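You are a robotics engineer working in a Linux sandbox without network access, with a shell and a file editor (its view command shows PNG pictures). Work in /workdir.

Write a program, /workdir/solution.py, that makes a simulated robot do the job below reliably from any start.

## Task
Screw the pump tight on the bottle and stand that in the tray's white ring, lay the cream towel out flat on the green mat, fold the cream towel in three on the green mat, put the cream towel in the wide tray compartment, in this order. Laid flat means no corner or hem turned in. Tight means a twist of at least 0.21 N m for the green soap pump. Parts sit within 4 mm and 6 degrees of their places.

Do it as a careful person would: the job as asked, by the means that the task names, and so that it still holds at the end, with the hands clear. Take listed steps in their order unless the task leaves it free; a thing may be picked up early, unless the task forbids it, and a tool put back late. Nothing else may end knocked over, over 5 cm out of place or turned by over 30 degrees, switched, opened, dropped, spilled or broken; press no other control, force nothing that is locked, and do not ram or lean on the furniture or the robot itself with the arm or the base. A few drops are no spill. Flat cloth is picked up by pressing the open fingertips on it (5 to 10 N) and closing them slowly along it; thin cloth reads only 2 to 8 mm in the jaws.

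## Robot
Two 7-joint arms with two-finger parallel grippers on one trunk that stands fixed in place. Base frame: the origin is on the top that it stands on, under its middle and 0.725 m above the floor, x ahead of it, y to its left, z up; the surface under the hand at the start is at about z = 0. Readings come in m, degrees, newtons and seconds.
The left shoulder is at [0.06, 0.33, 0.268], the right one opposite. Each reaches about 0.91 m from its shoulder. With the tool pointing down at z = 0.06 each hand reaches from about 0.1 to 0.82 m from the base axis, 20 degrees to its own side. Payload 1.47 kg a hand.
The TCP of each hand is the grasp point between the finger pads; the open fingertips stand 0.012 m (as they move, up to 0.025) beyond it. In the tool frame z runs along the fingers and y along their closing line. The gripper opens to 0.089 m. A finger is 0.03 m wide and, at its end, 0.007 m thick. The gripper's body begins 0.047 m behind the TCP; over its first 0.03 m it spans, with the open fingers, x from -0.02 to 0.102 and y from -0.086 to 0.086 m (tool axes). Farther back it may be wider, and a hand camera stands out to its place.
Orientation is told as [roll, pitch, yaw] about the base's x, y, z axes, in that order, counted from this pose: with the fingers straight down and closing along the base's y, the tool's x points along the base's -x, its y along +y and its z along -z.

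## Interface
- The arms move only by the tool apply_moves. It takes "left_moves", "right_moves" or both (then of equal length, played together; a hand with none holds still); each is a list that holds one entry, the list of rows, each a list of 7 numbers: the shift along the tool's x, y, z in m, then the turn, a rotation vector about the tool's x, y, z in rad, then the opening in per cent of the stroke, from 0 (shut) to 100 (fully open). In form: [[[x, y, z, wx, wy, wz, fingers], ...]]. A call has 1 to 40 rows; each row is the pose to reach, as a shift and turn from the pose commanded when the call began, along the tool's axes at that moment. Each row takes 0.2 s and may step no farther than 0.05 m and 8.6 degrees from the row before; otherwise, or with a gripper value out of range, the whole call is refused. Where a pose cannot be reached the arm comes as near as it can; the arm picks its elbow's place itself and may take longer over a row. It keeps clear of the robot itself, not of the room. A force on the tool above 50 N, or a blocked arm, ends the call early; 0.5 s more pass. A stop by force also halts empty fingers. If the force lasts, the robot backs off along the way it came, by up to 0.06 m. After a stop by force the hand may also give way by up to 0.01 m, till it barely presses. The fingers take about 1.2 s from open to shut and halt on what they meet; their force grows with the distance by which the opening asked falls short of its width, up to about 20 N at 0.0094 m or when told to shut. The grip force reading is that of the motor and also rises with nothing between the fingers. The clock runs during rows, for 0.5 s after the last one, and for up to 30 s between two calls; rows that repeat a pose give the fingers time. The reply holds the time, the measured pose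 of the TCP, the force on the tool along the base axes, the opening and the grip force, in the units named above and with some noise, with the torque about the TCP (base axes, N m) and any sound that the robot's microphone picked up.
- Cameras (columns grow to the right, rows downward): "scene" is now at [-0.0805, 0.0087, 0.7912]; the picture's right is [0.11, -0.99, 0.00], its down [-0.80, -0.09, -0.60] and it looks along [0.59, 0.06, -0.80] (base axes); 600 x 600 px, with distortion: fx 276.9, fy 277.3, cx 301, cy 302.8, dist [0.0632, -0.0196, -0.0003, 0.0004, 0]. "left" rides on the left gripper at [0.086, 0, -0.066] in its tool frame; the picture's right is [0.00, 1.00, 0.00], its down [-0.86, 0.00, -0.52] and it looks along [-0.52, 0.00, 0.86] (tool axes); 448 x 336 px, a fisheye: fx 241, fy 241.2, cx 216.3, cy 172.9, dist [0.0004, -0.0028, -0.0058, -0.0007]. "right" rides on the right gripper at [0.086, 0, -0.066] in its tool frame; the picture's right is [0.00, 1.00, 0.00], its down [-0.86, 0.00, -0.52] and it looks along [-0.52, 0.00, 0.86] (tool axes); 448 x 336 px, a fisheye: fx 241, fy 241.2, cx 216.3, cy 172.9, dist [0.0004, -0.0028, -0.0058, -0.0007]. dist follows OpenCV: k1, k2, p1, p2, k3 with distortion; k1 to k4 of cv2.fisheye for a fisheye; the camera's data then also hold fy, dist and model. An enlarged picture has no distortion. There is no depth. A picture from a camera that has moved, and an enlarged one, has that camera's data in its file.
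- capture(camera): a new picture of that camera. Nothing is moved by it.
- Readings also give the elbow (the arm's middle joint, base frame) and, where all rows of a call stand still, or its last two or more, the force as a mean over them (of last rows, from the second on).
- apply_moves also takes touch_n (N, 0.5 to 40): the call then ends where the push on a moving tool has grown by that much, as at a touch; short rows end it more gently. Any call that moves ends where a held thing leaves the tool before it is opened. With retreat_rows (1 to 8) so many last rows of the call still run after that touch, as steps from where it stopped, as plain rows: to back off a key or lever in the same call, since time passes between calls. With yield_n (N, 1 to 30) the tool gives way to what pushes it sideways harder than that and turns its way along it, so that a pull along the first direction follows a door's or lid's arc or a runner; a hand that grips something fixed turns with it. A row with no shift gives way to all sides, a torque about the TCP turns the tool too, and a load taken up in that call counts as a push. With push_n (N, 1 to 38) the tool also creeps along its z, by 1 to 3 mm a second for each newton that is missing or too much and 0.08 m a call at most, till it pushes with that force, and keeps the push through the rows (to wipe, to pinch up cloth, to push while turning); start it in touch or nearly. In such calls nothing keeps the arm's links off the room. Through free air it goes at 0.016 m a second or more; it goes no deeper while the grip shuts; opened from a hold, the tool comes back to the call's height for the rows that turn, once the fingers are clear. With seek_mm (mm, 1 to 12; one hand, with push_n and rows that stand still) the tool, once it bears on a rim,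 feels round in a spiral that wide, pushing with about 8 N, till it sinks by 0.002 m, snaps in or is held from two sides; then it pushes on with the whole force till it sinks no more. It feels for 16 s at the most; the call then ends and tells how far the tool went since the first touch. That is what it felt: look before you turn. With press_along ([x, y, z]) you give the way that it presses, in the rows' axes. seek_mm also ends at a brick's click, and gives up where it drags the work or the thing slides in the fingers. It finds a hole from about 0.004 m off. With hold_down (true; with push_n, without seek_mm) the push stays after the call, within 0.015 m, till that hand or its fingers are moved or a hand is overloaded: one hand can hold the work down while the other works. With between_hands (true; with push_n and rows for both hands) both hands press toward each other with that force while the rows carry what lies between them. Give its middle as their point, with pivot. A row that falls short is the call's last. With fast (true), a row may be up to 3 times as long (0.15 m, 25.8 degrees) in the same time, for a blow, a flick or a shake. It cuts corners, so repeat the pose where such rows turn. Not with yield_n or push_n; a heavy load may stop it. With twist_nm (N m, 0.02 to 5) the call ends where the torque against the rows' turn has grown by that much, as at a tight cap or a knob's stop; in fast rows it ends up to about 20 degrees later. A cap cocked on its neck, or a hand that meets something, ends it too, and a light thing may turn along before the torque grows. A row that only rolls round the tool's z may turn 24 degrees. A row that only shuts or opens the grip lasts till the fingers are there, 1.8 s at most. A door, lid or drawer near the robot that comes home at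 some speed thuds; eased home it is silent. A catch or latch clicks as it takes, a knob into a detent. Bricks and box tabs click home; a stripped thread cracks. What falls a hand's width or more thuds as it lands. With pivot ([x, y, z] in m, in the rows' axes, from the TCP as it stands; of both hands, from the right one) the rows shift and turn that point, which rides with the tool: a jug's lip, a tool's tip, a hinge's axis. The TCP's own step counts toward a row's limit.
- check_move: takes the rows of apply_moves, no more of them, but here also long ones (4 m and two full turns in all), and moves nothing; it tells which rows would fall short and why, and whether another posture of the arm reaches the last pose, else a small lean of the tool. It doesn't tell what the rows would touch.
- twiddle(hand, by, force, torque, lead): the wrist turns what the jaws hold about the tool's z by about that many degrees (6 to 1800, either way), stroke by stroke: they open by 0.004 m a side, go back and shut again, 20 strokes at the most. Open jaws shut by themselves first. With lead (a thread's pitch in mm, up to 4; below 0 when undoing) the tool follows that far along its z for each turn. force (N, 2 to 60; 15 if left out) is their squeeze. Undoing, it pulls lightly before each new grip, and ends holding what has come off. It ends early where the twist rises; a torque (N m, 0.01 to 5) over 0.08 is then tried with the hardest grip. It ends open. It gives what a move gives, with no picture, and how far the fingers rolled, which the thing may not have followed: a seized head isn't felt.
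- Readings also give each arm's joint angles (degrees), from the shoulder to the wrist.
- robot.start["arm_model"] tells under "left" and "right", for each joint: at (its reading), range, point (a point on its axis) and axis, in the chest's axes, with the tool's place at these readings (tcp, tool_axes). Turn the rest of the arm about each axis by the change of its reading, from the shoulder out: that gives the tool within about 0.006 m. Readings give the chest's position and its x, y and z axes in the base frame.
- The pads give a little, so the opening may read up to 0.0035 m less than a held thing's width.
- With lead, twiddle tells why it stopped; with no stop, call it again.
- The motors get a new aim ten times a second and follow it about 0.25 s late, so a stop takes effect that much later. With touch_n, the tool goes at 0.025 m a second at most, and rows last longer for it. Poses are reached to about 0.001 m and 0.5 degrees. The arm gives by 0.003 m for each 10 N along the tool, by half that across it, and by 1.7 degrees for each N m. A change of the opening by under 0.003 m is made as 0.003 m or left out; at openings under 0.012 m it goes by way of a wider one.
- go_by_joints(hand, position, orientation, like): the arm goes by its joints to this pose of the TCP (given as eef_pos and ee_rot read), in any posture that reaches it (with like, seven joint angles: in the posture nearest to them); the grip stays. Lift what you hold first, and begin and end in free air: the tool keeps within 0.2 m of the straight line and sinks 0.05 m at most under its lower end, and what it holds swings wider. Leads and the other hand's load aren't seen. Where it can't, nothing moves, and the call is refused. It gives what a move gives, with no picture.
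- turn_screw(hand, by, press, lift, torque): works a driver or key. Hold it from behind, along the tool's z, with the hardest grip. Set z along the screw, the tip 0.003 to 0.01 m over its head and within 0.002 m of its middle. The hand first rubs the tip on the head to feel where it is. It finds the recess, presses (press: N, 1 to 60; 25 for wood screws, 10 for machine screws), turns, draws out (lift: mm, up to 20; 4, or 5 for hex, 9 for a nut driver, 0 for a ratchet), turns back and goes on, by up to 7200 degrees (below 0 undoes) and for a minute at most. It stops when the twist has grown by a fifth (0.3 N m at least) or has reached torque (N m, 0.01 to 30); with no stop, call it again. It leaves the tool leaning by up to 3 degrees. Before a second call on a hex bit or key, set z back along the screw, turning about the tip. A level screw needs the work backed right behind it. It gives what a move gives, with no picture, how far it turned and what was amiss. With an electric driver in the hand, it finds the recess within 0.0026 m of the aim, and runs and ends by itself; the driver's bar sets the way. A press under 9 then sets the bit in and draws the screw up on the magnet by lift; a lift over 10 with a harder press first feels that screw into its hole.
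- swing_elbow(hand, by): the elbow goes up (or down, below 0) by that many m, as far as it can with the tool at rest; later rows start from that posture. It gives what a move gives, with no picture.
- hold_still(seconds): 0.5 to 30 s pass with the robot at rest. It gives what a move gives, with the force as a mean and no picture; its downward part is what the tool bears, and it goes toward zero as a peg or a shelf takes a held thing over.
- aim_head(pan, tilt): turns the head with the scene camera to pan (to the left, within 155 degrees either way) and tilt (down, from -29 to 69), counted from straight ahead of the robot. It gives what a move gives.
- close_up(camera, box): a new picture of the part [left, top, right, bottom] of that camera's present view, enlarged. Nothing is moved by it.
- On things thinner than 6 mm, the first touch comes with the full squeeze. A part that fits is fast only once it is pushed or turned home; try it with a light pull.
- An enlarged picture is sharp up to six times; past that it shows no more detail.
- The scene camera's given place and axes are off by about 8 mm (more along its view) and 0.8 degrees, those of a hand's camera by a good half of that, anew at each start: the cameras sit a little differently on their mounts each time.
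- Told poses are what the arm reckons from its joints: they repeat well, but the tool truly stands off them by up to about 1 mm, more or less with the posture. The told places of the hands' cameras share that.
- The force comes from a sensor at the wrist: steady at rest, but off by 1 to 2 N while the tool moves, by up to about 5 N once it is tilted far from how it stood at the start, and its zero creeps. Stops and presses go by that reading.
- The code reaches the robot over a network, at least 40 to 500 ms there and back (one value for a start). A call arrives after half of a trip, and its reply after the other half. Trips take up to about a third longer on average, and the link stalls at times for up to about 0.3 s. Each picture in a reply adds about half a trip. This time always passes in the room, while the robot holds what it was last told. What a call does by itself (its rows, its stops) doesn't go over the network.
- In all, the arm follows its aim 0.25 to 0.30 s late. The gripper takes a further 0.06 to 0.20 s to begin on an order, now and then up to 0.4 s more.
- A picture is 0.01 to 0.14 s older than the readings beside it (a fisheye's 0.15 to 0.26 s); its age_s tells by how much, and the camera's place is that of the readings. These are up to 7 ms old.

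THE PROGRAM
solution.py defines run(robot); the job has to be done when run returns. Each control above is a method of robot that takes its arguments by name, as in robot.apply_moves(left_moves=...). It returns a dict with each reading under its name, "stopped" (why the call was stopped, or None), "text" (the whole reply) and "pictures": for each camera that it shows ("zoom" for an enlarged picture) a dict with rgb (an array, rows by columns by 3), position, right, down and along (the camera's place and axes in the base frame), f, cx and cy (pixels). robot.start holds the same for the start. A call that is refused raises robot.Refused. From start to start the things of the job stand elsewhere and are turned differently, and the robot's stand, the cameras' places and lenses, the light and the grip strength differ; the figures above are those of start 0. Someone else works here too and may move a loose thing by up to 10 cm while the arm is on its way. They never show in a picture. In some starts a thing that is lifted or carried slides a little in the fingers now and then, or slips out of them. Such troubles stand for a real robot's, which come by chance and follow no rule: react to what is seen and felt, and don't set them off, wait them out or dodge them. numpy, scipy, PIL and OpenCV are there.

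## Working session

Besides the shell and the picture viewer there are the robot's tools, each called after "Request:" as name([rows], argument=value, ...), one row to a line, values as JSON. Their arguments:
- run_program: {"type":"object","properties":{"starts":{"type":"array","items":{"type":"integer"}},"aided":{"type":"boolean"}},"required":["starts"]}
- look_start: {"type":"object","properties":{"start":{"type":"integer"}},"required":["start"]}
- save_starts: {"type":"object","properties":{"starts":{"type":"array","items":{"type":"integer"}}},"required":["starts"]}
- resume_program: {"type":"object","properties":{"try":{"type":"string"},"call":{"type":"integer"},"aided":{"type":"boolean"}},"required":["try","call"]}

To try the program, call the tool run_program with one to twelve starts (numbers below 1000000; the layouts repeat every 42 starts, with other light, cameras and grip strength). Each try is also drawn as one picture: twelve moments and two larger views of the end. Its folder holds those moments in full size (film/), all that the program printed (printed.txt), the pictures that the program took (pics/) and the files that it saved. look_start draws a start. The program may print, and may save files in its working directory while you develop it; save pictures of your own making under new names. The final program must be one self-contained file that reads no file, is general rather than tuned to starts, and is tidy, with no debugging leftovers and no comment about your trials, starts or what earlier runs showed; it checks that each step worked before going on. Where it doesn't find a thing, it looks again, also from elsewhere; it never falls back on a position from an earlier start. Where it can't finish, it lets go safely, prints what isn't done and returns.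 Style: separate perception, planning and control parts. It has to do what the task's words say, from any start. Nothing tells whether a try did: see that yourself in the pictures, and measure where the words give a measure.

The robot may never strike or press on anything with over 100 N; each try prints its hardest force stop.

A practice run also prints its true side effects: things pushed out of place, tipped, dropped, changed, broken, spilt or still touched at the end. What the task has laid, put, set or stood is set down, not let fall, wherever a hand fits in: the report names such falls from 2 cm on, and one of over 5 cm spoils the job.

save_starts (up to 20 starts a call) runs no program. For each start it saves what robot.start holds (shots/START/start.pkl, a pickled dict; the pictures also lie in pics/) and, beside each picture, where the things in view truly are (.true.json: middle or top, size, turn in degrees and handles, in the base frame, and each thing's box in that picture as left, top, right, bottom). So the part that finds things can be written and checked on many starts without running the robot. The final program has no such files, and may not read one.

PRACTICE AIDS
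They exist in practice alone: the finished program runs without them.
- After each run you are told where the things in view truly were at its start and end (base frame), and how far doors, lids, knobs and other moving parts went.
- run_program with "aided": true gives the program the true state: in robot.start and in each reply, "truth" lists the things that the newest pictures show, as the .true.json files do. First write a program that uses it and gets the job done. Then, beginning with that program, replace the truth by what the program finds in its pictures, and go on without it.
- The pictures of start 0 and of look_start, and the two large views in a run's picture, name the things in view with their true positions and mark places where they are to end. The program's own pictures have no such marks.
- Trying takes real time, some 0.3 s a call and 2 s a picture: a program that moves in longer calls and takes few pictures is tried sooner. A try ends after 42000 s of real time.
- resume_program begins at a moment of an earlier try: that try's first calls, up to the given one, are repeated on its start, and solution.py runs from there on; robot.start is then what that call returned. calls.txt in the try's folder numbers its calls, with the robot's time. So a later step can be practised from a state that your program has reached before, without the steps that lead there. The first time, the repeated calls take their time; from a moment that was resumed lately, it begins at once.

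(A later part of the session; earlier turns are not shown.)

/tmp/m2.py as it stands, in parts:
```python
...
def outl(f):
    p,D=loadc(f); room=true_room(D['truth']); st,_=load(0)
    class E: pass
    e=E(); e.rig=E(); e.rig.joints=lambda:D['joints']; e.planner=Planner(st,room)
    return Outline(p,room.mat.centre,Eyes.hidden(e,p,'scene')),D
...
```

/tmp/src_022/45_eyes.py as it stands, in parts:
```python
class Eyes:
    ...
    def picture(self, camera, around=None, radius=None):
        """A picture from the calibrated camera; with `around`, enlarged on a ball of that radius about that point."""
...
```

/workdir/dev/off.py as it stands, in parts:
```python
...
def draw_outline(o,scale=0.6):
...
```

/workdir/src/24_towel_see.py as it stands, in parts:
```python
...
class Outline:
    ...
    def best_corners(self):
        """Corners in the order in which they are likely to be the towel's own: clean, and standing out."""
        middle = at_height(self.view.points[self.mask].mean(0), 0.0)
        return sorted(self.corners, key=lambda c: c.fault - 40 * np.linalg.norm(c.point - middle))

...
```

```bash
cd /workdir; cat src/45_eyes.py dev/hooks.py dev/wrap.py dev/quick.py dev/full.py dev/e14.py mk.sh dev/lg.sh dev/looks.py /tmp/m2.py
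```

```text
class Eyes:
    """Takes pictures, moving a hand's camera where that is needed, and hands them to the perception."""

    def __init__(self, rig):
        self.rig, self.planner, self.room = rig, rig.planner, rig.planner.room
        self.errors = {camera: np.zeros(6) for camera in MOUNT_ERROR}
        self.whole = {camera: (self._place(camera), Picture(data)) for camera, data in rig.reply["pictures"].items()}
        self.casts = {camera: colour_cast([picture]) for camera, (_, picture) in self.whole.items()}
        self.glare = {camera: 20 * np.mean(picture.rgb.min(-1) > 245) for camera, (_, picture) in self.whole.items()}

    def _place(self, camera):
        return self.rig.pose(camera) if camera in HANDS else (np.zeros(3), np.eye(3))

    def _camera(self, camera):
        """The camera's last whole picture, as if it were taken from where the camera is now."""
        (then, then_axes), picture = self.whole[camera]
        now, axes = self._place(camera)
        return picture.carried(axes @ then_axes.T, now - axes @ then_axes.T @ then)

    def _capture(self, camera):
        picture = Picture(self.rig.robot.capture(camera=camera)["pictures"][camera], self.casts[camera])
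        self.whole[camera] = self._place(camera), picture
        return picture

    def picture(self, camera, around=None, radius=None):
        """A picture from the calibrated camera; with `around`, enlarged on a ball of that radius about that point."""
        view = self._camera(camera)
        if around is None:
            return corrected(self._capture(camera), view.axes, self.errors[camera])
        height, width = view.rgb.shape[:2]
        half = min(view.f * np.arctan(radius / np.linalg.norm(around - view.position)), height / 2)
        u, v = np.clip(view.project(around), half, np.array([width, height]) - half)
        box = [int(round(edge)) for edge in (u - half, v - half, u + half, v + half)]
        data = self.rig.robot.close_up(camera=camera, box=box)["pictures"]["zoom"]
        return corrected(Picture(data, self.casts[camera]), view.axes, self.errors[camera])

    def visit(self, hand, target, distance, yaws=range(0, 360, 30), slants=(0, 15, 30, 45)):
        """Brings a hand's camera to look at a target; False if the arm finds no such view."""
        views = list(itertools.product(yaws, slants, (1.0, 1.2)))
        scripts = [[viewpoint(target, yaw, distance * more, 90 - slant)] for yaw, slant, more in views]
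        costs = [slant / 15 + 3 * (more - 1) for _, slant, more in views]
        try:
            self.rig.begin(hand, self.planner.one(hand, scripts, self.rig.joints(), costs))
        except Mishap:
            return False
        self.rig.settle(hand)
        return True

    def survey(self):
        """Finds the mat and the tray, and calibrates all cameras on the mat's edges."""
        rig, room = self.rig, self.room
        shots = [(camera, picture.axes, Picture(picture.data, self.casts[camera])) for camera, (_, picture) in self.whole.items()]

        def shoot(camera):
            picture = self._capture(camera)
            shots.append((camera, picture.axes, picture))
        for hand in HANDS:
            rig.swing_to(hand, READY_POSTURE)
            shoot(hand)
            rig.rest(hand)
        shoot("scene")
        for pan in (None, 0, 45, -45):
            if pan is not None:
                rig.aim_head(pan, 55)
                shoot("scene")
            pictures = [shot[2] for shot in shots]
            mat, mat_seen = find_rectangle(pictures, MAT_SIZE, 0.0, MAT, [TABLE])
            tray, tray_seen = find_rectangle(pictures, TRAY_SIZE, 0.012, TRAY, [MAT, TABLE])
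            if mat_seen > 0.3 and tray_seen > 0.6:
                break
        else:
            raise Failure("the mat or the tray is not in sight")
        room.mat, room.tray = mat, tray
        room.things["survey"] = np.array([[*tray.centre[:2], 0.0, 0.24]])
        target = at_height(mat.centre, 0.0) + [max(0.0, 0.25 - mat.centre[0]), 0, 0]
        for hand in HANDS:
            for yaw in (90, 180, 270):
                if self.visit(hand, target, 0.42, (yaw - 15, yaw, yaw + 15)):
                    shoot(hand)
            rig.rest(hand)
        del room.things["survey"]
        self.casts = {camera: colour_cast([p for c, _, p in shots if c == camera]) for camera in MOUNT_ERROR}
        shots = [(camera, mount, Picture(picture.data, self.casts[camera])) for camera, mount, picture in shots]
        room.mat, self.errors = calibrate(shots, mat)
        self.overviews = [corrected(picture, mount, self.errors[camera]) for camera, mount, picture in shots]
        room.tray = refine_tray(self.overviews, tray)

    def search(self, name, spots, examine):
        """Looks down on each spot in turn, with either hand, until examine(hand, spot) finds the thing."""
        for distance, spot in itertools.product((0.36, 0.46), spots):
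            for hand in sorted(HANDS, key=lambda h: self.glare[h] - self.rig.holds(h) - SIDE[h] * (spot[1] - 0.03)):
                self.rig.rest(OTHER[hand])
                if self.visit(hand, spot, distance):
                    found = examine(hand, self.room.floor(spot))
                    if found is not None:
                        return found
        raise Failure(f"the {name} is nowhere to be seen")

    def ring_near(self, hand, spot, reach):
        spot = at_height(spot, TRAY_FLOOR)
        ring, plain = find_circles(self.picture(hand, spot, reach + 0.04), spot, reach, [RING_CIRCLE])
        return ring if plain > 0.4 else None

    def neck_near(self, hand, foot, circles=NECK_CIRCLES, least=0.35):
        """The foot of the open bottle, seen from close above."""
        foot = self.room.floor(foot)
        foot, plain = find_circles(self.picture(hand, foot + UP * NECK_HEIGHT, 0.04), foot, 0.018, circles)
        return foot if plain > least else None

    def bottle_near(self, hand, spot):
        foot, plain = find_circles(self.picture(hand, spot, 0.19), spot, 0.17, BOTTLE_CIRCLES)
        if plain < 0.1 or not self.visit(hand, foot + UP * NECK_HEIGHT, 0.22):
            return None
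        first, facing = self.neck_near(hand, foot), bearing(-self.rig.pose(hand)[1][:, 0])
        if first is None or not self.visit(hand, first + UP * NECK_HEIGHT, 0.22, facing + np.array([180, 150, 210]), (0, 15)):
            return first
        second = self.neck_near(hand, first)
        return None if second is None else (first + second) / 2

    def pump_near(self, hand, spot, with_bottle):
        for green in green_spots(self.picture(hand), spot, 0.3)[:3]:
            pump = PumpView(self.picture(hand, green, 0.07)).find(green, self.room.floor(green)[2], with_bottle)
            if pump.match > 0.65:
                return pump
        return None

    def pump_view(self, hand, pump):
        return PumpView(self.picture(hand, pump.collar + pump.stem * 0.016, 0.042))

    def hidden(self, picture, camera):
        """Tells which points the robot's own parts hide from a camera."""
        joints = self.rig.joints()
        parts = [POLE_BALLS + [0, 0, 0, 0.012], [[0.06, 0.33 * side, 0.0, 0.08] for side in (1, -1)], [[0, 0, 0.0, 0.052]]]
        parts += [np.column_stack([self.planner.arms[hand].balls(joints[hand][None])[0], BALL_RADII + 0.008])
                  for hand in HANDS if hand != camera]
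        balls = np.vstack(parts)
        balls = balls[np.linalg.norm(balls[:, :3] - picture.position, axis=1) > 0.15]
        return lambda points: behind_balls(picture.position, points, balls)

    def free_spots(self, radius):
        """Places in the wide compartment and on the mat with nothing on the floor around them."""
        room = self.room
        view = TopView(self.picture("scene"), (room.mat.centre + room.tray.centre) / 2, 0.5, 0.005)
        bare = ndimage.distance_transform_edt(ndimage.binary_closing(view.kind == MAT, iterations=2)) * view.cell
        in_tray = compartment(room.tray).world([-0.085, 0.0, 0.085], [0, 0, 0], TRAY_FLOOR)
        on_mat = [spot for spot in view.points[::12, ::12][bare[::12, ::12] > radius] if room.mat.distance(spot) < 0]
        spots = list(in_tray) + sorted(on_mat, key=lambda spot: np.linalg.norm(spot - [0.45, 0, 0]))[:4]
        return [spot for spot in spots if all(np.linalg.norm(thing[0, :2] - spot[:2]) > radius + 0.035 for thing in room.things.values())]

    def follow_tray(self):
        """Looks whether the tray is still where it was, and takes its new place if not."""
        room, pictures = self.room, [self.picture("scene")]
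        tray, seen = find_rectangle(pictures, TRAY_SIZE, 0.012, TRAY, [MAT, TABLE])
        tray = refine_tray(pictures, Box(tray.centre, room.tray.yaw + wrap(tray.yaw - room.tray.yaw, 180), TRAY_SIZE))
        if seen > 0.5 and np.linalg.norm(tray.corners() - room.tray.corners(), axis=1).max() > 0.016:
            room.tray = tray
            room.things["bottle"] = bottle_balls(tray.world(*RING_IN_TRAY, TRAY_FLOOR), True)

    def towel(self, around, height=0.004):
        """The towel's outline, as the head sees it around a place."""
        around = at_height(around, 0.0)
        picture = self.picture("scene", around, TOWEL_VIEW)
        return Outline(picture, around, self.hidden(picture, "scene"), height)

    def find_towel(self, first, height):
        """Looks for the towel at a place, then round about, and has it in the middle of the view."""
        mat, tray = self.room.mat, self.room.tray
        for around in (first, mat.centre, tray.centre, *mat.grid(2, 2)):
            seen = self.towel(around, height)
            if seen.share > 0.08:
                middle = seen.points.mean(0)
                return seen if np.linalg.norm(middle - around) < 0.15 else self.towel(middle, height)
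        raise Failure("the towel is nowhere to be seen")


import pickle as _pk, time as _tm, traceback as _tb
np.set_printoptions(precision=4,suppress=True,linewidth=200)
_LOG=open('log.txt','w')
def log(*a): print(*a,file=_LOG,flush=True)
class Spy:
    def __init__(s,r):
        s._r=r; s.start=r.start; s.Refused=r.Refused; s.n=0; s.t0=_tm.time(); s.truth={}; s.last=r.start; s.keep=[]; s._note(r.start)
    def _note(s,r):
        for t in r.get('truth',[]): s.truth[t['name']]=t
    def __getattr__(s,name):
        f=getattr(s._r,name)
        def call(**k):
            s.n+=1
            try: r=f(**k)
            except s.Refused as e:
                log(f'#{s.n} {name} REFUSED {str(e)[:250]}'); raise
            s._note(r)
            if name in('capture','close_up'):
                pic=r['pictures'][k['camera'] if name=='capture' else 'zoom']
                cv2.imwrite(f'p{s.n:03d}.png',pic['rgb'][:,:,::-1])
                _pk.dump(dict(pic=pic,camera=k['camera'],truth=dict(s.truth),reply={a:b for a,b in s.last.items() if a not in('pictures','text')}),open(f'p{s.n:03d}.pkl','wb'))
                log(f'#{s.n} {name} {k}')
            elif 'clock' in r:
                s.last=r
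                hs=[h for h in HANDS if h+'_moves' in k or k.get('hand')==h] or HANDS
                o={a:b for a,b in k.items() if not a.endswith('_moves') and a not in('position','orientation','like','hand')}
                ex=[x[:170] for x in r['text'].split('\n') if not x.startswith(('left_','right_','clock','chest','head')) and 'joints allow' not in x]
                for h in hs:
                    log(f"#{s.n} {name[:5]} {o or ''} t={r['clock']}/{_tm.time()-s.t0:.0f} {h[0]} p={r[h+'_eef_pos']} r={r[h+'_ee_rot']} F={r[h+'_force']} T={r[h+'_wrist_torque']} g={r[h+'_finger_gap']}/{r[h+'_grasp_force']}".replace(', ',','))
                if ex: log('      >>',ex)
            else: log(f'#{s.n} {name}',r['text'][:250])
            return r
        return call
def tw(spy):
    t=spy.truth.get('cream towel')
    if t: log('   towel',t['own_corners'],t['lies_open'],t['top_z'])
    return t
def tp(spy):
    for n in('green soap pump','ribbed bottle'):
        t=spy.truth.get(n)
        if t: log('   ',n,t['centre'],'yaw',t['yaw'],'tilt',t['tilt'],{k:v for k,v in t.items() if k not in('name','centre','yaw','tilt','size','foot_top_z','box')})
def true_room(spy):
    room=Room(); T=spy.truth
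    room.mat=Box(T['green mat']['top'],T['green mat']['yaw'],T['green mat']['size'])
    t=T['washstand tray']; room.tray=Box(t['centre'],t['yaw'],t['size'][:2])
    if 'ribbed bottle' in T:
        c=T['ribbed bottle']['centre']; room.things['bottle']=np.array([[c[0],c[1],z,r] for z,r in((0.025,0.028),(0.055,0.028),(0.085,0.018))])
    return room
import warnings; warnings.filterwarnings('ignore',message='Gimbal')
def instrument(spy,rig,eyes):
    real=eyes.picture
    def picture(*a,**k):
        p=real(*a,**k); _pk.dump(dict(pic=p.data,cast=p.cast,camera=a[0],truth=dict(spy.truth),pose={h:rig.pose(h) for h in HANDS},joints=rig.joints()),open(f'c{spy.n:03d}.pkl','wb')); return p
    eyes.picture=picture
def show(v):
    if isinstance(v,Pump): return f'Pump(c={v.collar},stem={v.stem},noz={bearing(v.nozzle):.0f},m={v.match:.2f})'
    if isinstance(v,Box): return f'Box({v.centre[:2]},{v.yaw:.1f},{v.size})'
    if isinstance(v,Corner): return f'Corner({v.point[:2]},in={v.inward:.0f},ang={v.angle:.0f},f={v.fault:.1f})'
    if isinstance(v,Outline): return f'Outline(area={v.share:.2f},{[show(c) for c in v.corners]})'
    if isinstance(v,(tuple,list)): return '('+','.join(show(x) for x in v[:6])+')'
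    if isinstance(v,dict): return '{'+','.join(f'{k}:{show(x)}' for k,x in v.items())+'}'
    if isinstance(v,np.ndarray): return str(v) if v.size<5 else '[..]'
    if isinstance(v,float): return f'{v:.4g}'
    return str(v)[:60] if isinstance(v,(int,str,bool,type(None))) else '.'
def trace(obj,names,after=None):
    for name in names.split():
        def wrap_(f,name=name):
            def g(*a,**k):
                log('ENTER',name,show(a))
                try: r=f(*a,**k)
                except Failure as e: log('RAISE',name,repr(e)); raise
                log('LEAVE',name,show(r))
                if after: after()
                return r
            return g
        if isinstance(obj,dict): obj[name]=wrap_(obj[name])
        else: setattr(obj,name,wrap_(getattr(obj,name)))
def true_pump(spy):
    T=spy.truth; P=T.get('green soap pump'); H=T.get('green soap pump head')
    if not P: return
    c=np.array(P['centre'])
    if P['tilt']<30: a=UP
    else:
        a=heading(P['yaw']+90); a=a*np.sign(a@((np.array(H['centre'])-c) if H else heading(T['washstand tray']['yaw'])))
    B=T.get('ribbed bottle',{})
    log('    TRUE collar',c+0.034*a,'stem',a,'tilt',P['tilt'],'yaw',P['yaw'],'| bottle',B.get('centre'),B.get('tilt'),B.get('yaw'))
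def surveyed(spy,eyes):
    if 'green mat' not in spy.truth or 'washstand tray' not in spy.truth: return
    tr=true_room(spy); room=eyes.room
    d=lambda x,y:f'{1000*(x.centre-y.centre)[0]:5.1f} {1000*(x.centre-y.centre)[1]:5.1f} {wrap(x.yaw-y.yaw,180):5.1f}'
    log('SURVEY mat',d(room.mat,tr.mat),'tray',d(room.tray,tr.tray),'true ring',tr.tray.world(*RING_IN_TRAY))
def dump_state(eyes):
    room=eyes.room; b=lambda x:(x.centre.tolist(),x.yaw,x.size.tolist())
    log('STATE',repr(dict(errors={k:v.tolist() for k,v in eyes.errors.items()},casts={k:np.asarray(v).tolist() for k,v in eyes.casts.items()},mat=b(room.mat),tray=b(room.tray),things={k:v.tolist() for k,v in room.things.items()})))
def quick(spy):
    room=true_room(spy); pl=Planner(spy.start,room); rig=Rig(spy,pl); eyes=Eyes(rig)
    for h in HANDS+HANDS[:1]: rig.rest(h)
    p=eyes._capture('scene'); eyes.casts['scene']=colour_cast([p]); p=Picture(p.data,eyes.casts['scene'])
    mat,err=calibrate([('scene',p.axes,p)],room.mat); q=corrected(p,p.axes,err['scene'])
    ch=turn(UP,room.mat.yaw-mat.yaw); q=q.carried(ch,room.mat.centre-ch@mat.centre)
    eyes.errors['scene']=np.r_[p.axes.T@(q.position-p.position),p.axes.T@Rotation.from_matrix(q.axes@p.axes.T).as_rotvec()]
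    eyes.overviews=[q]; instrument(spy,rig,eyes)
    return rig,eyes
def which(robot): return START_OF.get(round(float(robot.start['pictures']['scene']['f']),3),0)
def towel_hooks(spy,rig,eyes,cl,job,limit):
    look=cl.look
    def lk(*a):
        limit(); o=look(*a); tw(spy); b=o.rectangle()
        log('LOOK',spy.n,show(o),show(b),f'short={o.shortfall(Box(b.centre,b.yaw,TOWEL_SIZE)):.4f} folds={job.folds} hems',[(h.long,round(float(h.fault),1)) for h in o.hems()])
        if job.folds: eyes.picture('scene',b.centre,0.19)
        return o
    cl.look=lk
    take=cl.take; pinch=cl.pinch; P={}
    def tk(plans,pinches):
        P['plans']=plans; log('TAKE',{h:(p.point[:2].round(3).tolist(),round(p.outlet),p.twist,p.lean,round(p.opening,3)) for h,p in pinches.items()},'merit',round(float(plans['left'].merit),1),'end',{h:(plans[h].poses[-1][0].round(3).tolist(),reading_from_axes(plans[h].poses[-1][1]).round().tolist()) for h in HANDS})
        take(plans,pinches)
    def pn(pinches,*a):
        pinch(pinches,*a)
    cl.take,cl.pinch=tk,pn
    lay=cl.lay
    def ly(l,plans,st):
        log('LAY',show(l.site),f'{l.first_yaw:.0f}>{l.first_yaw+l.swivel:.0f} span {l.span:.3f} onward {bearing(l.onward):.0f} face {getattr(l,"face",0)} var {VAR.get("name")}'); lay(l,plans,st)
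    cl.lay=ly
    trace(cl,'lay_by_hem lay_by_diagonal fold stow free_hands stretch'); trace(job,'lies_flat'); trace(eyes,'follow_tray')
    tl=eyes.towel
    def tw_(*a):
        o=tl(*a); tw(spy); return o
    eyes.towel=tw_
def full(robot,minutes=80,pump=True):
    spy=Spy(robot); pl=Planner(robot.start,Room()); rig=Rig(spy,pl); eyes=Eyes(rig)
    def limit():
        if _tm.time()-spy.t0>minutes*60: raise RuntimeError('limit')
    try:
        eyes.survey(); surveyed(spy,eyes); dump_state(eyes); instrument(spy,rig,eyes)
        D=Dispenser(rig,eyes)
        def plimit():
            true_pump(spy)
            if spy.n>330: raise RuntimeError('limit')
        trace(D,'put_back find_ring find_bottle pick check_hold feel_in seat insert hand_over take_from_above twist tighten stand_in_ring leave_in_ring'.replace(' feel_in',''),plimit)
        try: D.run(); surveyed(spy,eyes); print('pump done',rig.reply['clock'],spy.n)
        except Exception as e:
            log(_tb.format_exc()); print('PUMP EXC',repr(e))
            for h in HANDS: rig.set_down(h)
        dump_state(eyes); log('TOWEL',spy.n)
        cl=Cloth(rig,eyes); job=Laundry(cl); log('HOMES',[(round(float(c),1),show(b)) for c,b in job.homes]); towel_hooks(spy,rig,eyes,cl,job,limit)
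        job.run(); print('towel done',rig.reply['clock'],spy.n)
    except Exception as e: log(_tb.format_exc()); print('EXC',repr(e))
PI,PM,PS,LS=(0.028,0.02,90,0.04),(0.014,0.02,90,0.036),(0.008,0.02,90,0.03),(0.012,0.025,0,0.04)
E0,EB,EH=(-0.04,0.021),(0.004,0.035),(0.008,0.055)
LAYS={'A':(PM,1,E0,0),'B':(PM,1,EB,0),'C':(PS,1,EB,0),'D':(LS,1,EB,0),'E':(PM,-1,EB,0),'F':(PM,1,EB,25),'G':(PI,1,EH,0),'H':(PS,-1,EB,0)}
ORDER={42:'EBCDF',44:'BCEFG',46:'HDBGA',54:'ECFAH',64:'CFDHB',71:'HBGEC',48:'DGABE',51:'FAHCD',43:'EBCFD',45:'CEBHF',59:'HFDBC',53:'BHEAG'}
def use(k):
    p,f,d,t=LAYS[k]; VAR.update({'lay':p,'faces':(f,-f),'other face':8.0,'drop':d,'tilt':t,'name':k})
def run(robot):
    import os; s=int(os.getcwd().split('start')[-1]); spy=Spy(robot)
    def limit():
        if _tm.time()-spy.t0>92*60: raise RuntimeError('limit')
    try:
        rig,eyes=quick(spy); cl=Cloth(rig,eyes); job=Laundry(cl); log('HOMES',[(round(float(c),1),show(b)) for c,b in job.homes])
        todo=list(ORDER.get(s,'BCDEF')); lay=cl.lay; flat=job.lies_flat; lbh=cl.lay_by_hem
        def lay_by_hem(*a):
            use(todo[0] if todo else 'B'); r=lbh(*a)
            if r and todo: todo.pop(0)
            use('B'); VAR['name']='diag'
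            return r
        def lies_flat(seen):
            r=flat(seen); log('FLAT',r); return r and not todo
        def stow(p): raise RuntimeError('folded')
        cl.lay_by_hem=lay_by_hem; job.lies_flat=lies_flat; cl.stow=stow; use('B')
        towel_hooks(spy,rig,eyes,cl,job,limit); job.run()
    except Exception as e: log(_tb.format_exc()); print('EXC',repr(e))
#!/bin/bash
# mk.sh experiment.py : library + hooks + experiment
cd /workdir; cat src/[0-8]*.py dev/hooks.py "$@" > solution.py; python3 dev/undef.py solution.py && date
#!/bin/bash
# lg.sh run start from to : log between two call numbers
awk -v a=$3 -v b=$4 '/^#[0-9]+ /{n=substr($1,2)+0} n>=a&&n<=b' /workdir/runs/$1_start$2/log.txt | grep -vE "^(ENTER|LEAVE) lies_flat|^ENTER lay_by_hem|force on the tool changed" | sed -E 's/ T=\[[^]]*\]//; s/,\[.Corner.*\]\) Box/ Box/; s/np.False_/s/g; s/np.True_/L/g; s/,.press_along.: \[[^]]*\]//; s/\/[0-9]+ ([lr]) p=/ \1 /' | cut -c1-${5:-260}
# looks.py run out start... : rows of top views per start; unchanged looks are skipped
import sys,re
exec(open('/workdir/dev/off.py').read())
def steps(d):
    txt=open(d+'/log.txt').read(); txt=txt[txt.index('TOWEL'):] if '\nTOWEL' in txt else txt
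    out=[]; note=''
    for l in txt.split('\n'):
        if l.startswith('LAY'):
            m=re.search(r'face (\S+) var (\S+)',l); note+=(f"{m[2]}{'f' if m[1]=='-1' else ''}" if m else '')+('L' if '[0.418' in l else 's' if '[0.257' in l else '')+' '
        elif l.startswith('ENTER fold'): note+='fold '
        elif l.startswith('ENTER stow'): note+='stow '
        elif l.startswith('RAISE'): note+='X '
        elif l.startswith('LOOK'): out.append((int(l.split()[1]),note)); note=''
    return out
def tiles(d,size=200):
    out=[]; last=None
    for n,note in steps(d):
        D=pickle.load(open(f'{d}/c{n:03d}.pkl','rb')); p=Picture(D['pic'],D['cast']); t=D['truth'].get('cream towel'); C=np.array(t['own_corners'])
        if last is not None and np.abs(C-last).max()<0.008: continue
        last=C; c=at_height(t['centre'],0); v=TopView(p,c,0.28,0.56/size,0.004); im=np.clip(v.colours*170/np.percentile(v.colours,93),0,255).astype(np.uint8)[::-1,::-1,::-1].copy()[:size,:size]
        im=np.ascontiguousarray(im)
        for k,q in enumerate(C):
            u=(q[:2]-c[:2])/0.56*size; cv2.circle(im,(int(size/2-u[1]),int(size/2-u[0])),2,[(0,0,255),(0,255,0),(255,0,0),(0,255,255)][k],-1)
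        cv2.putText(im,f"{d.split('start')[1]}#{n} {t['lies_open']}",(2,12),0,0.42,(255,255,255),1); cv2.putText(im,note,(2,size-5),0,0.5,(0,255,255),1); out.append(im)
    return out
if __name__=='__main__':
    rows=[tiles(f'/workdir/runs/{sys.argv[1]}_start{s}') for s in sys.argv[3:]]; w=min(max(map(len,rows)),10); R=[]
    for r in rows:
        for i in range(0,len(r),w): R.append(np.hstack(r[i:i+w]+[np.zeros_like(r[0])]*(w-len(r[i:i+w]))))
    cv2.imwrite(sys.argv[2],np.vstack(R))
exec(open('/workdir/dev/off.py').read())
Ms,heaps=pickle.load(open('/tmp/mlist.pkl','rb'))
def outl(f):
    p,D=loadc(f); room=true_room(D['truth']); st,_=load(0)
    class E: pass
    e=E(); e.rig=E(); e.rig.joints=lambda:D['joints']; e.planner=Planner(st,room)
    return Outline(p,room.mat.centre,Eyes.hidden(e,p,'scene')),D
def seam(o,start,end):
    light=np.log(o.view.colours.mean(-1)+3)
    fine=ndimage.gaussian_filter(light,1.0)
    inner=ndimage.binary_erosion(o.mask&~o.unseen,iterations=4).astype(np.float32)
    t=np.linspace(0.3,0.75,40)[:,None]; side=np.cross(UP,unit(end-start)); best=(0,None)
    for a,b in itertools.product(np.arange(-0.03,0.031,0.002),np.arange(-0.05,0.051,0.004)):
        line=start+(end-start)*t+side*(a*4*t*(1-t)+b*t*t)
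        w=o.view.at(inner,line)>0.5
        dip=np.minimum(o.view.at(fine,line+side*0.005),o.view.at(fine,line-side*0.005))-o.view.at(fine,line)
        s=np.clip(dip,-0.02,0.04)[w].sum()/max(w.sum(),20)
        if s>best[0]: best=(s,line)
    return best
if __name__=='__main__':
  ims=[]
  for f,_ in Ms:
    o,D=outl(f); hems=o.hems()
    if not hems: continue
    im=np.clip(o.view.colours*170/np.percentile(o.view.colours,97),0,255).astype(np.uint8)[:,:,::-1].copy()
    px=lambda P:tuple(int(round(v)) for v in((np.asarray(P)[:2]-o.view.origin[:2])/o.view.cell)[::-1])
    ext={c:np.linalg.norm(o.points-c.point,axis=1).max() for c in o.corners}
    for h in hems:
        inner,outer=sorted(h.corners,key=ext.get); far=o.points[np.linalg.norm(o.points-outer.point,axis=1).argmax()]
        s,line=seam(o,inner.point,far)
        cv2.putText(im,f'{s*1000:.0f}',px(inner.point),0,0.7,(0,0,255),2)
        if line is not None:
            for q in line[::4]: cv2.circle(im,px(q),1,(255,0,0),-1)
    c=px(o.points.mean(0)); r=190; im=cv2.copyMakeBorder(im,r,r,r,r,cv2.BORDER_CONSTANT)[c[1]:c[1]+2*r,c[0]:c[0]+2*r].copy()
    cv2.putText(im,f.split('start')[1][:-4],(3,14),0,0.5,(0,255,255),1); ims.append(cv2.resize(im,(320,320),interpolation=cv2.INTER_AREA))
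  ims+=[np.zeros_like(ims[0])]*(-len(ims)%6)
  cv2.imwrite('/tmp/m2.png',np.vstack([np.hstack(ims[i:i+6]) for i in range(0,len(ims),6)]))
```

```bash
cd /workdir; cat dev/off.py; python3 dev/looks.py 024 /tmp/a.png 42 45 48 64 43 2>&1 | tail -3
```

```text
# offline helper: loads the library
import glob,pickle,json,sys
src=''.join(open(f).read() for f in sorted(glob.glob('/workdir/src/[0-8]*.py')))
exec(compile(src,'lib','exec'),globals())
np.set_printoptions(precision=4,suppress=True,linewidth=200)
def load(s):
    st=pickle.load(open(f'/workdir/shots/{s}/start.pkl','rb')); T={}
    for f in sorted(glob.glob(f'/workdir/shots/{s}/pics/*.true.json')):
        d=json.load(open(f))
        for t in (d if isinstance(d,list) else d.get('things',d.get('truth',[]))): T[t['name']]=t
    return st,T
def true_room(T):
    room=Room()
    room.mat=Box(T['green mat']['top'],T['green mat']['yaw'],T['green mat']['size'])
    t=T['washstand tray']; room.tray=Box(t['centre'],t['yaw'],t['size'][:2])
    if 'ribbed bottle' in T:
        c=T['ribbed bottle']['centre']; room.things['bottle']=np.array([[c[0],c[1],z,r] for z,r in((0.025,0.028),(0.055,0.028),(0.085,0.018))])
    return room
def why(arm,room,q):
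    b=arm.balls(q); radii, elbow, wrist, hand = BALL_RADII, FIRST_ELBOW_BALL, FIRST_WRIST_BALL, FIRST_HAND_BALL
    return dict(wrist_base=ball_gaps(b[:, wrist:], radii[wrist:], b[:, :elbow], radii[:elbow]),
      hand_fore=ball_gaps(b[:, hand:], radii[hand:], b[:, elbow:wrist + 2], radii[elbow:wrist + 2]) + 0.01,
      pole=ball_gaps(b[:, 4:], radii[4:], POLE_BALLS[:, :3], POLE_BALLS[:, 3]),room=room.gap(b),joints=arm.room_in_joints(q))
def loadpic(f,fix=True):
    d=pickle.load(open(f,'rb')); p=Picture(d['pic']); p=Picture(d['pic'],colour_cast([p])); T=d['truth']
    if fix:
        room=true_room(T); mat,err=calibrate([(d['camera'],p.axes,p)],room.mat); p=corrected(p,p.axes,err[d['camera']])
        ch=turn(UP,room.mat.yaw-mat.yaw); p=p.carried(ch,room.mat.centre-ch@mat.centre)
    return p,T
def draw_outline(o,scale=0.6):
    im=np.clip(o.view.colours*1.4,0,255).astype(np.uint8)[:,:,::-1].copy()
    f=lambda P:tuple(int(round(v)) for v in((np.asarray(P)[:2]-o.view.origin[:2])/o.view.cell)[::-1])
    im[o.unseen]=im[o.unseen]//2+np.array([100,0,0],np.uint8)
    for q in o.points[::2]: cv2.circle(im,f(q),0,(0,255,255),-1)
    for c in o.corners: cv2.line(im,f(c.point),f(c.point+heading(c.inward)*0.025),(0,0,255),2)
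    for h in o.hems()[:1]: cv2.line(im,f(h.corners[0].point),f(h.corners[1].point),(0,255,0),1)
    im=im[::-1,::-1].copy(); n=len(im)
    for c in o.corners:
        x,y=f(c.point); cv2.putText(im,f'{c.fault:.1f}',(n-x,n-y),0,0.6,(255,255,255),2)
    return im
def loadc(f):
    d=pickle.load(open(f,'rb')); return Picture(d['pic'],d['cast']),d
def outline_of(f):
    p,D=loadc(f); room=true_room(D['truth']); st,_=load(0)
    class E: pass
    e=E(); e.rig=E(); e.rig.joints=lambda:D['joints']; e.planner=Planner(st,room)
    return Outline(p,room.mat.centre,0.36,Eyes.hidden(e,p,'scene')),D
def sheet(files,out,size=380,cols=4,half=0.28):
    ims=[]
    for f in files:
        o,D=outline_of(f); im=draw_outline(o); n=len(im); t=D['truth']['cream towel']
        px=lambda c:tuple(int(n-v) for v in((np.array(c)[:2]-o.view.origin[:2])/o.view.cell)[::-1])
        for k,c in enumerate(t['own_corners']): cv2.circle(im,px(c),3,(255,0,255),-1); cv2.putText(im,str(k),(px(c)[0]-14,px(c)[1]+14),0,0.5,(255,0,255),2)
        c=px(o.points.mean(0)); r=int(half/o.view.cell); im=cv2.copyMakeBorder(im,r,r,r,r,cv2.BORDER_CONSTANT)[c[1]:c[1]+2*r,c[0]:c[0]+2*r]
        im=cv2.resize(im,(size,size),interpolation=cv2.INTER_AREA)
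        cv2.putText(im,f"{f.split('start')[1][:-4]} {o.share:.2f}/{t['lies_open']}",(3,14),0,0.5,(0,255,255),1); ims.append(im)
    ims+=[np.zeros_like(ims[0])]*(-len(ims)%cols)
    cv2.imwrite(out,np.vstack([np.hstack(ims[i:i+cols]) for i in range(0,len(ims),cols)]))
```

View /tmp/a.png

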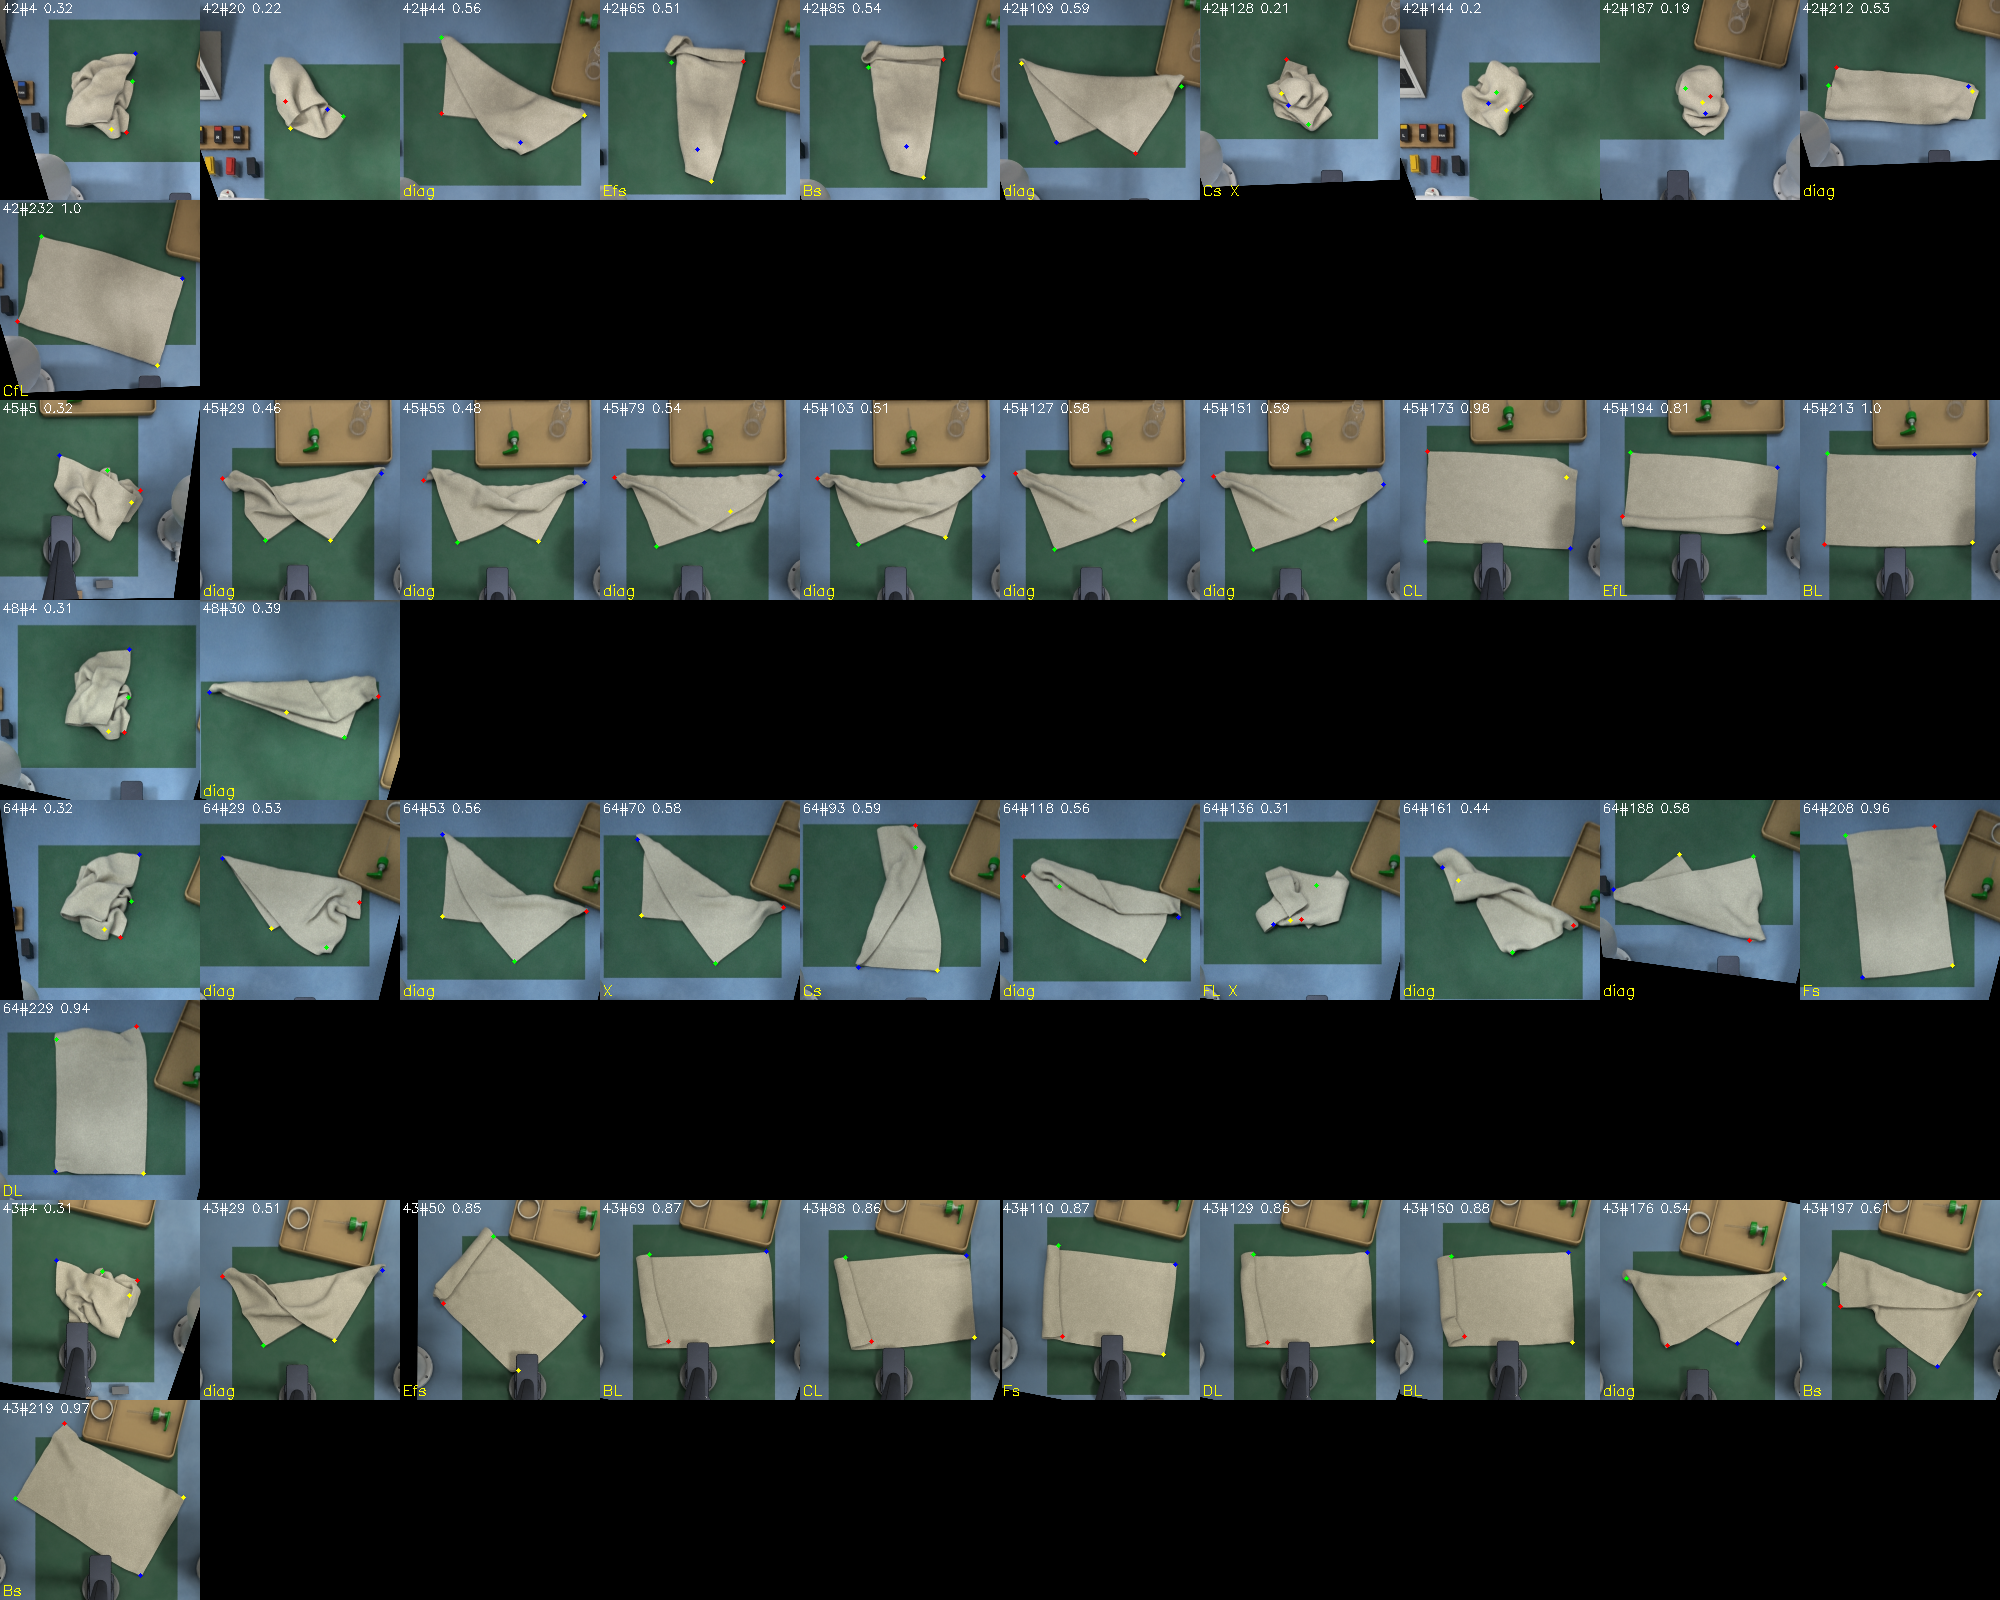

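```bash
cd /workdir; cat > /tmp/a.py <<'E'
exec(open('/tmp/m2.py').read().split("if __name__")[0])
o,D=outl('/workdir/runs/024_start48/c030.pkl')
print(D['truth']['cream towel']); print(D['truth']['green mat'])
print([(c.point.round(3),round(c.fault,1)) for c in o.best_corners()])
cv2.imwrite('/tmp/a.png',np.hstack([draw_outline(o),cv2.resize(o.view.picture.rgb[:,:,::-1],(481,481))]))
E
python3 /tmp/a.py; dev/lg.sh 024 48 28 42
```

```text
{'name': 'cream towel', 'centre': [0.479, 0.039, 0.011], 'corners': [[0.373, -0.085, 0.003], [0.538, -0.159, 0.006], [0.499, 0.293, 0.012], [0.499, 0.293, 0.012]], 'top_z': 0.032, 'own_corners': [[0.489, -0.18, 0.005], [0.373, -0.085, 0.003], [0.499, 0.293, 0.012], [0.443, 0.076, 0.003]], 'lies_open': 0.39}
{'name': 'green mat', 'top': [0.335, 0.07, 0.0], 'size': [0.5, 0.4], 'yaw': -90.0}
[(array([0.506, 0.296, 0.   ]), np.float64(4.0)), (array([ 0.488, -0.181,  0.   ]), np.float64(1.0)), (array([ 0.546, -0.169,  0.   ]), np.float64(1.1)), (array([ 0.369, -0.087,  0.   ]), np.float64(0.5))]
#28 go_by  t=94.6 r [0.4953,-0.3301,0.741] r=[-0.6,71.7,179.4] F=[0.0,0.0,-0.1] g=0.0445/0.0
#29 close_up {'camera': 'scene', 'box': [154, 206, 346, 399]}
   towel [[0.489, -0.18, 0.005], [0.373, -0.085, 0.003], [0.499, 0.293, 0.012], [0.443, 0.076, 0.003]] 0.39 0.032
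#30 close_up {'camera': 'scene', 'box': [163, 178, 341, 356]}
   towel [[0.489, -0.18, 0.005], [0.373, -0.085, 0.003], [0.499, 0.293, 0.012], [0.443, 0.076, 0.003]] 0.39 0.032
   towel [[0.489, -0.18, 0.005], [0.373, -0.085, 0.003], [0.499, 0.293, 0.012], [0.443, 0.076, 0.003]] 0.39 0.032
LOOK 30 Outline(area=0.53 Box([0.8005 0.0354],89.9,[0.6987 0.0795]) short=0.0904 folds=0 hems []
FLAT False
LEAVE lay_by_hem None
ENTER lay_by_diagonal (.,Corner([ 0.7592 -0.3139],in=45,ang=90,f=0.2))
LEAVE lay_by_diagonal None
ENTER lay_by_diagonal (.,Corner([ 0.8402 -0.3139],in=135,ang=90,f=0.2))
#31 go_by  t=106.3 r [0.7849,-0.258,0.1241] r=[0.2,25.2,135.0] F=[0.0,-0.8,-0.5] g=0.0445/0.0
#32 check_move every row is in reach
#33 close_up {'camera': 'scene', 'box': [163, 178, 341, 356]}
   towel [[0.489, -0.18, 0.005], [0.373, -0.085, 0.003], [0.499, 0.293, 0.012], [0.443, 0.076, 0.003]] 0.39 0.032
#34 apply  t=109.0 r [0.7847,-0.2586,0.0592] r=[-0.1,24.7,134.9] F=[0.3,-0.7,-0.8] g=0.0712/0.2
#35 apply {'touch_n': 3} t=112.0 r [0.7851,-0.2583,0.0237] r=[0.0,24.7,134.9] F=[0.1,-0.8,0.0] g=0.0715/0.6
#36 apply {'push_n': 8} t=116.0 r [0.7847,-0.2587,0.0149] r=[0.1,24.9,135.0] F=[0.2,-0.5,-0.5] g=0.0/19.8
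#37 apply  t=117.3 r [0.7849,-0.2579,0.0226] r=[0.1,24.9,135.0] F=[0.6,-0.7,-0.6] g=0.0/20.3
RAISE lay_by_diagonal Mishap('the fingers closed on nothing')
ENTER free_hands ()
#38 apply  t=119.2 r [0.785,-0.2579,0.0227] r=[0.1,24.9,135.0] F=[0.2,-0.4,-0.5] g=0.0445/0.1
#39 apply  t=120.9 r [0.7844,-0.2581,0.1023] r=[-0.1,24.9,135.0] F=[0.2,-0.4,-0.5] g=0.0445/0.1
LEAVE free_hands None
#40 go_by  t=123.6 r [0.4953,-0.3303,0.7395] r=[0.2,72.0,-179.7] F=[0.1,-0.7,-0.4] g=0.0445/0.0
#41 close_up {'camera': 'scene', 'box': [154, 206, 346, 399]}
   towel [[0.489, -0.18, 0.005], [0.373, -0.085, 0.003], [0.499, 0.293, 0.012], [0.443, 0.076, 0.003]] 0.39 0.032
#42 close_up {'camera': 'scene', 'box': [163, 178, 341, 356]}
   towel [[0.489, -0.18, 0.005], [0.373, -0.085, 0.003], [0.499, 0.293, 0.012], [0.443, 0.076, 0.003]] 0.39 0.032
   towel [[0.489, -0.18, 0.005], [0.373, -0.085, 0.003], [0.499, 0.293, 0.012], [0.443, 0.076, 0.003]] 0.39 0.032
LOOK 42 Outline(area=0.53 Box([0.8006 0.0354],89.9,[0.6987 0.0797]) short=0.0893 folds=0 hems []
FLAT False
LEAVE lay_by_hem None
ENTER lay_by_diagonal (.,Corner([ 0.7594 -0.314 ],in=45,ang=90,f=0.2))
LEAVE lay_by_diagonal None
ENTER lay_by_diagonal (.,Corner([ 0.8404 -0.314 ],in=135,ang=90,f=0.2))
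```

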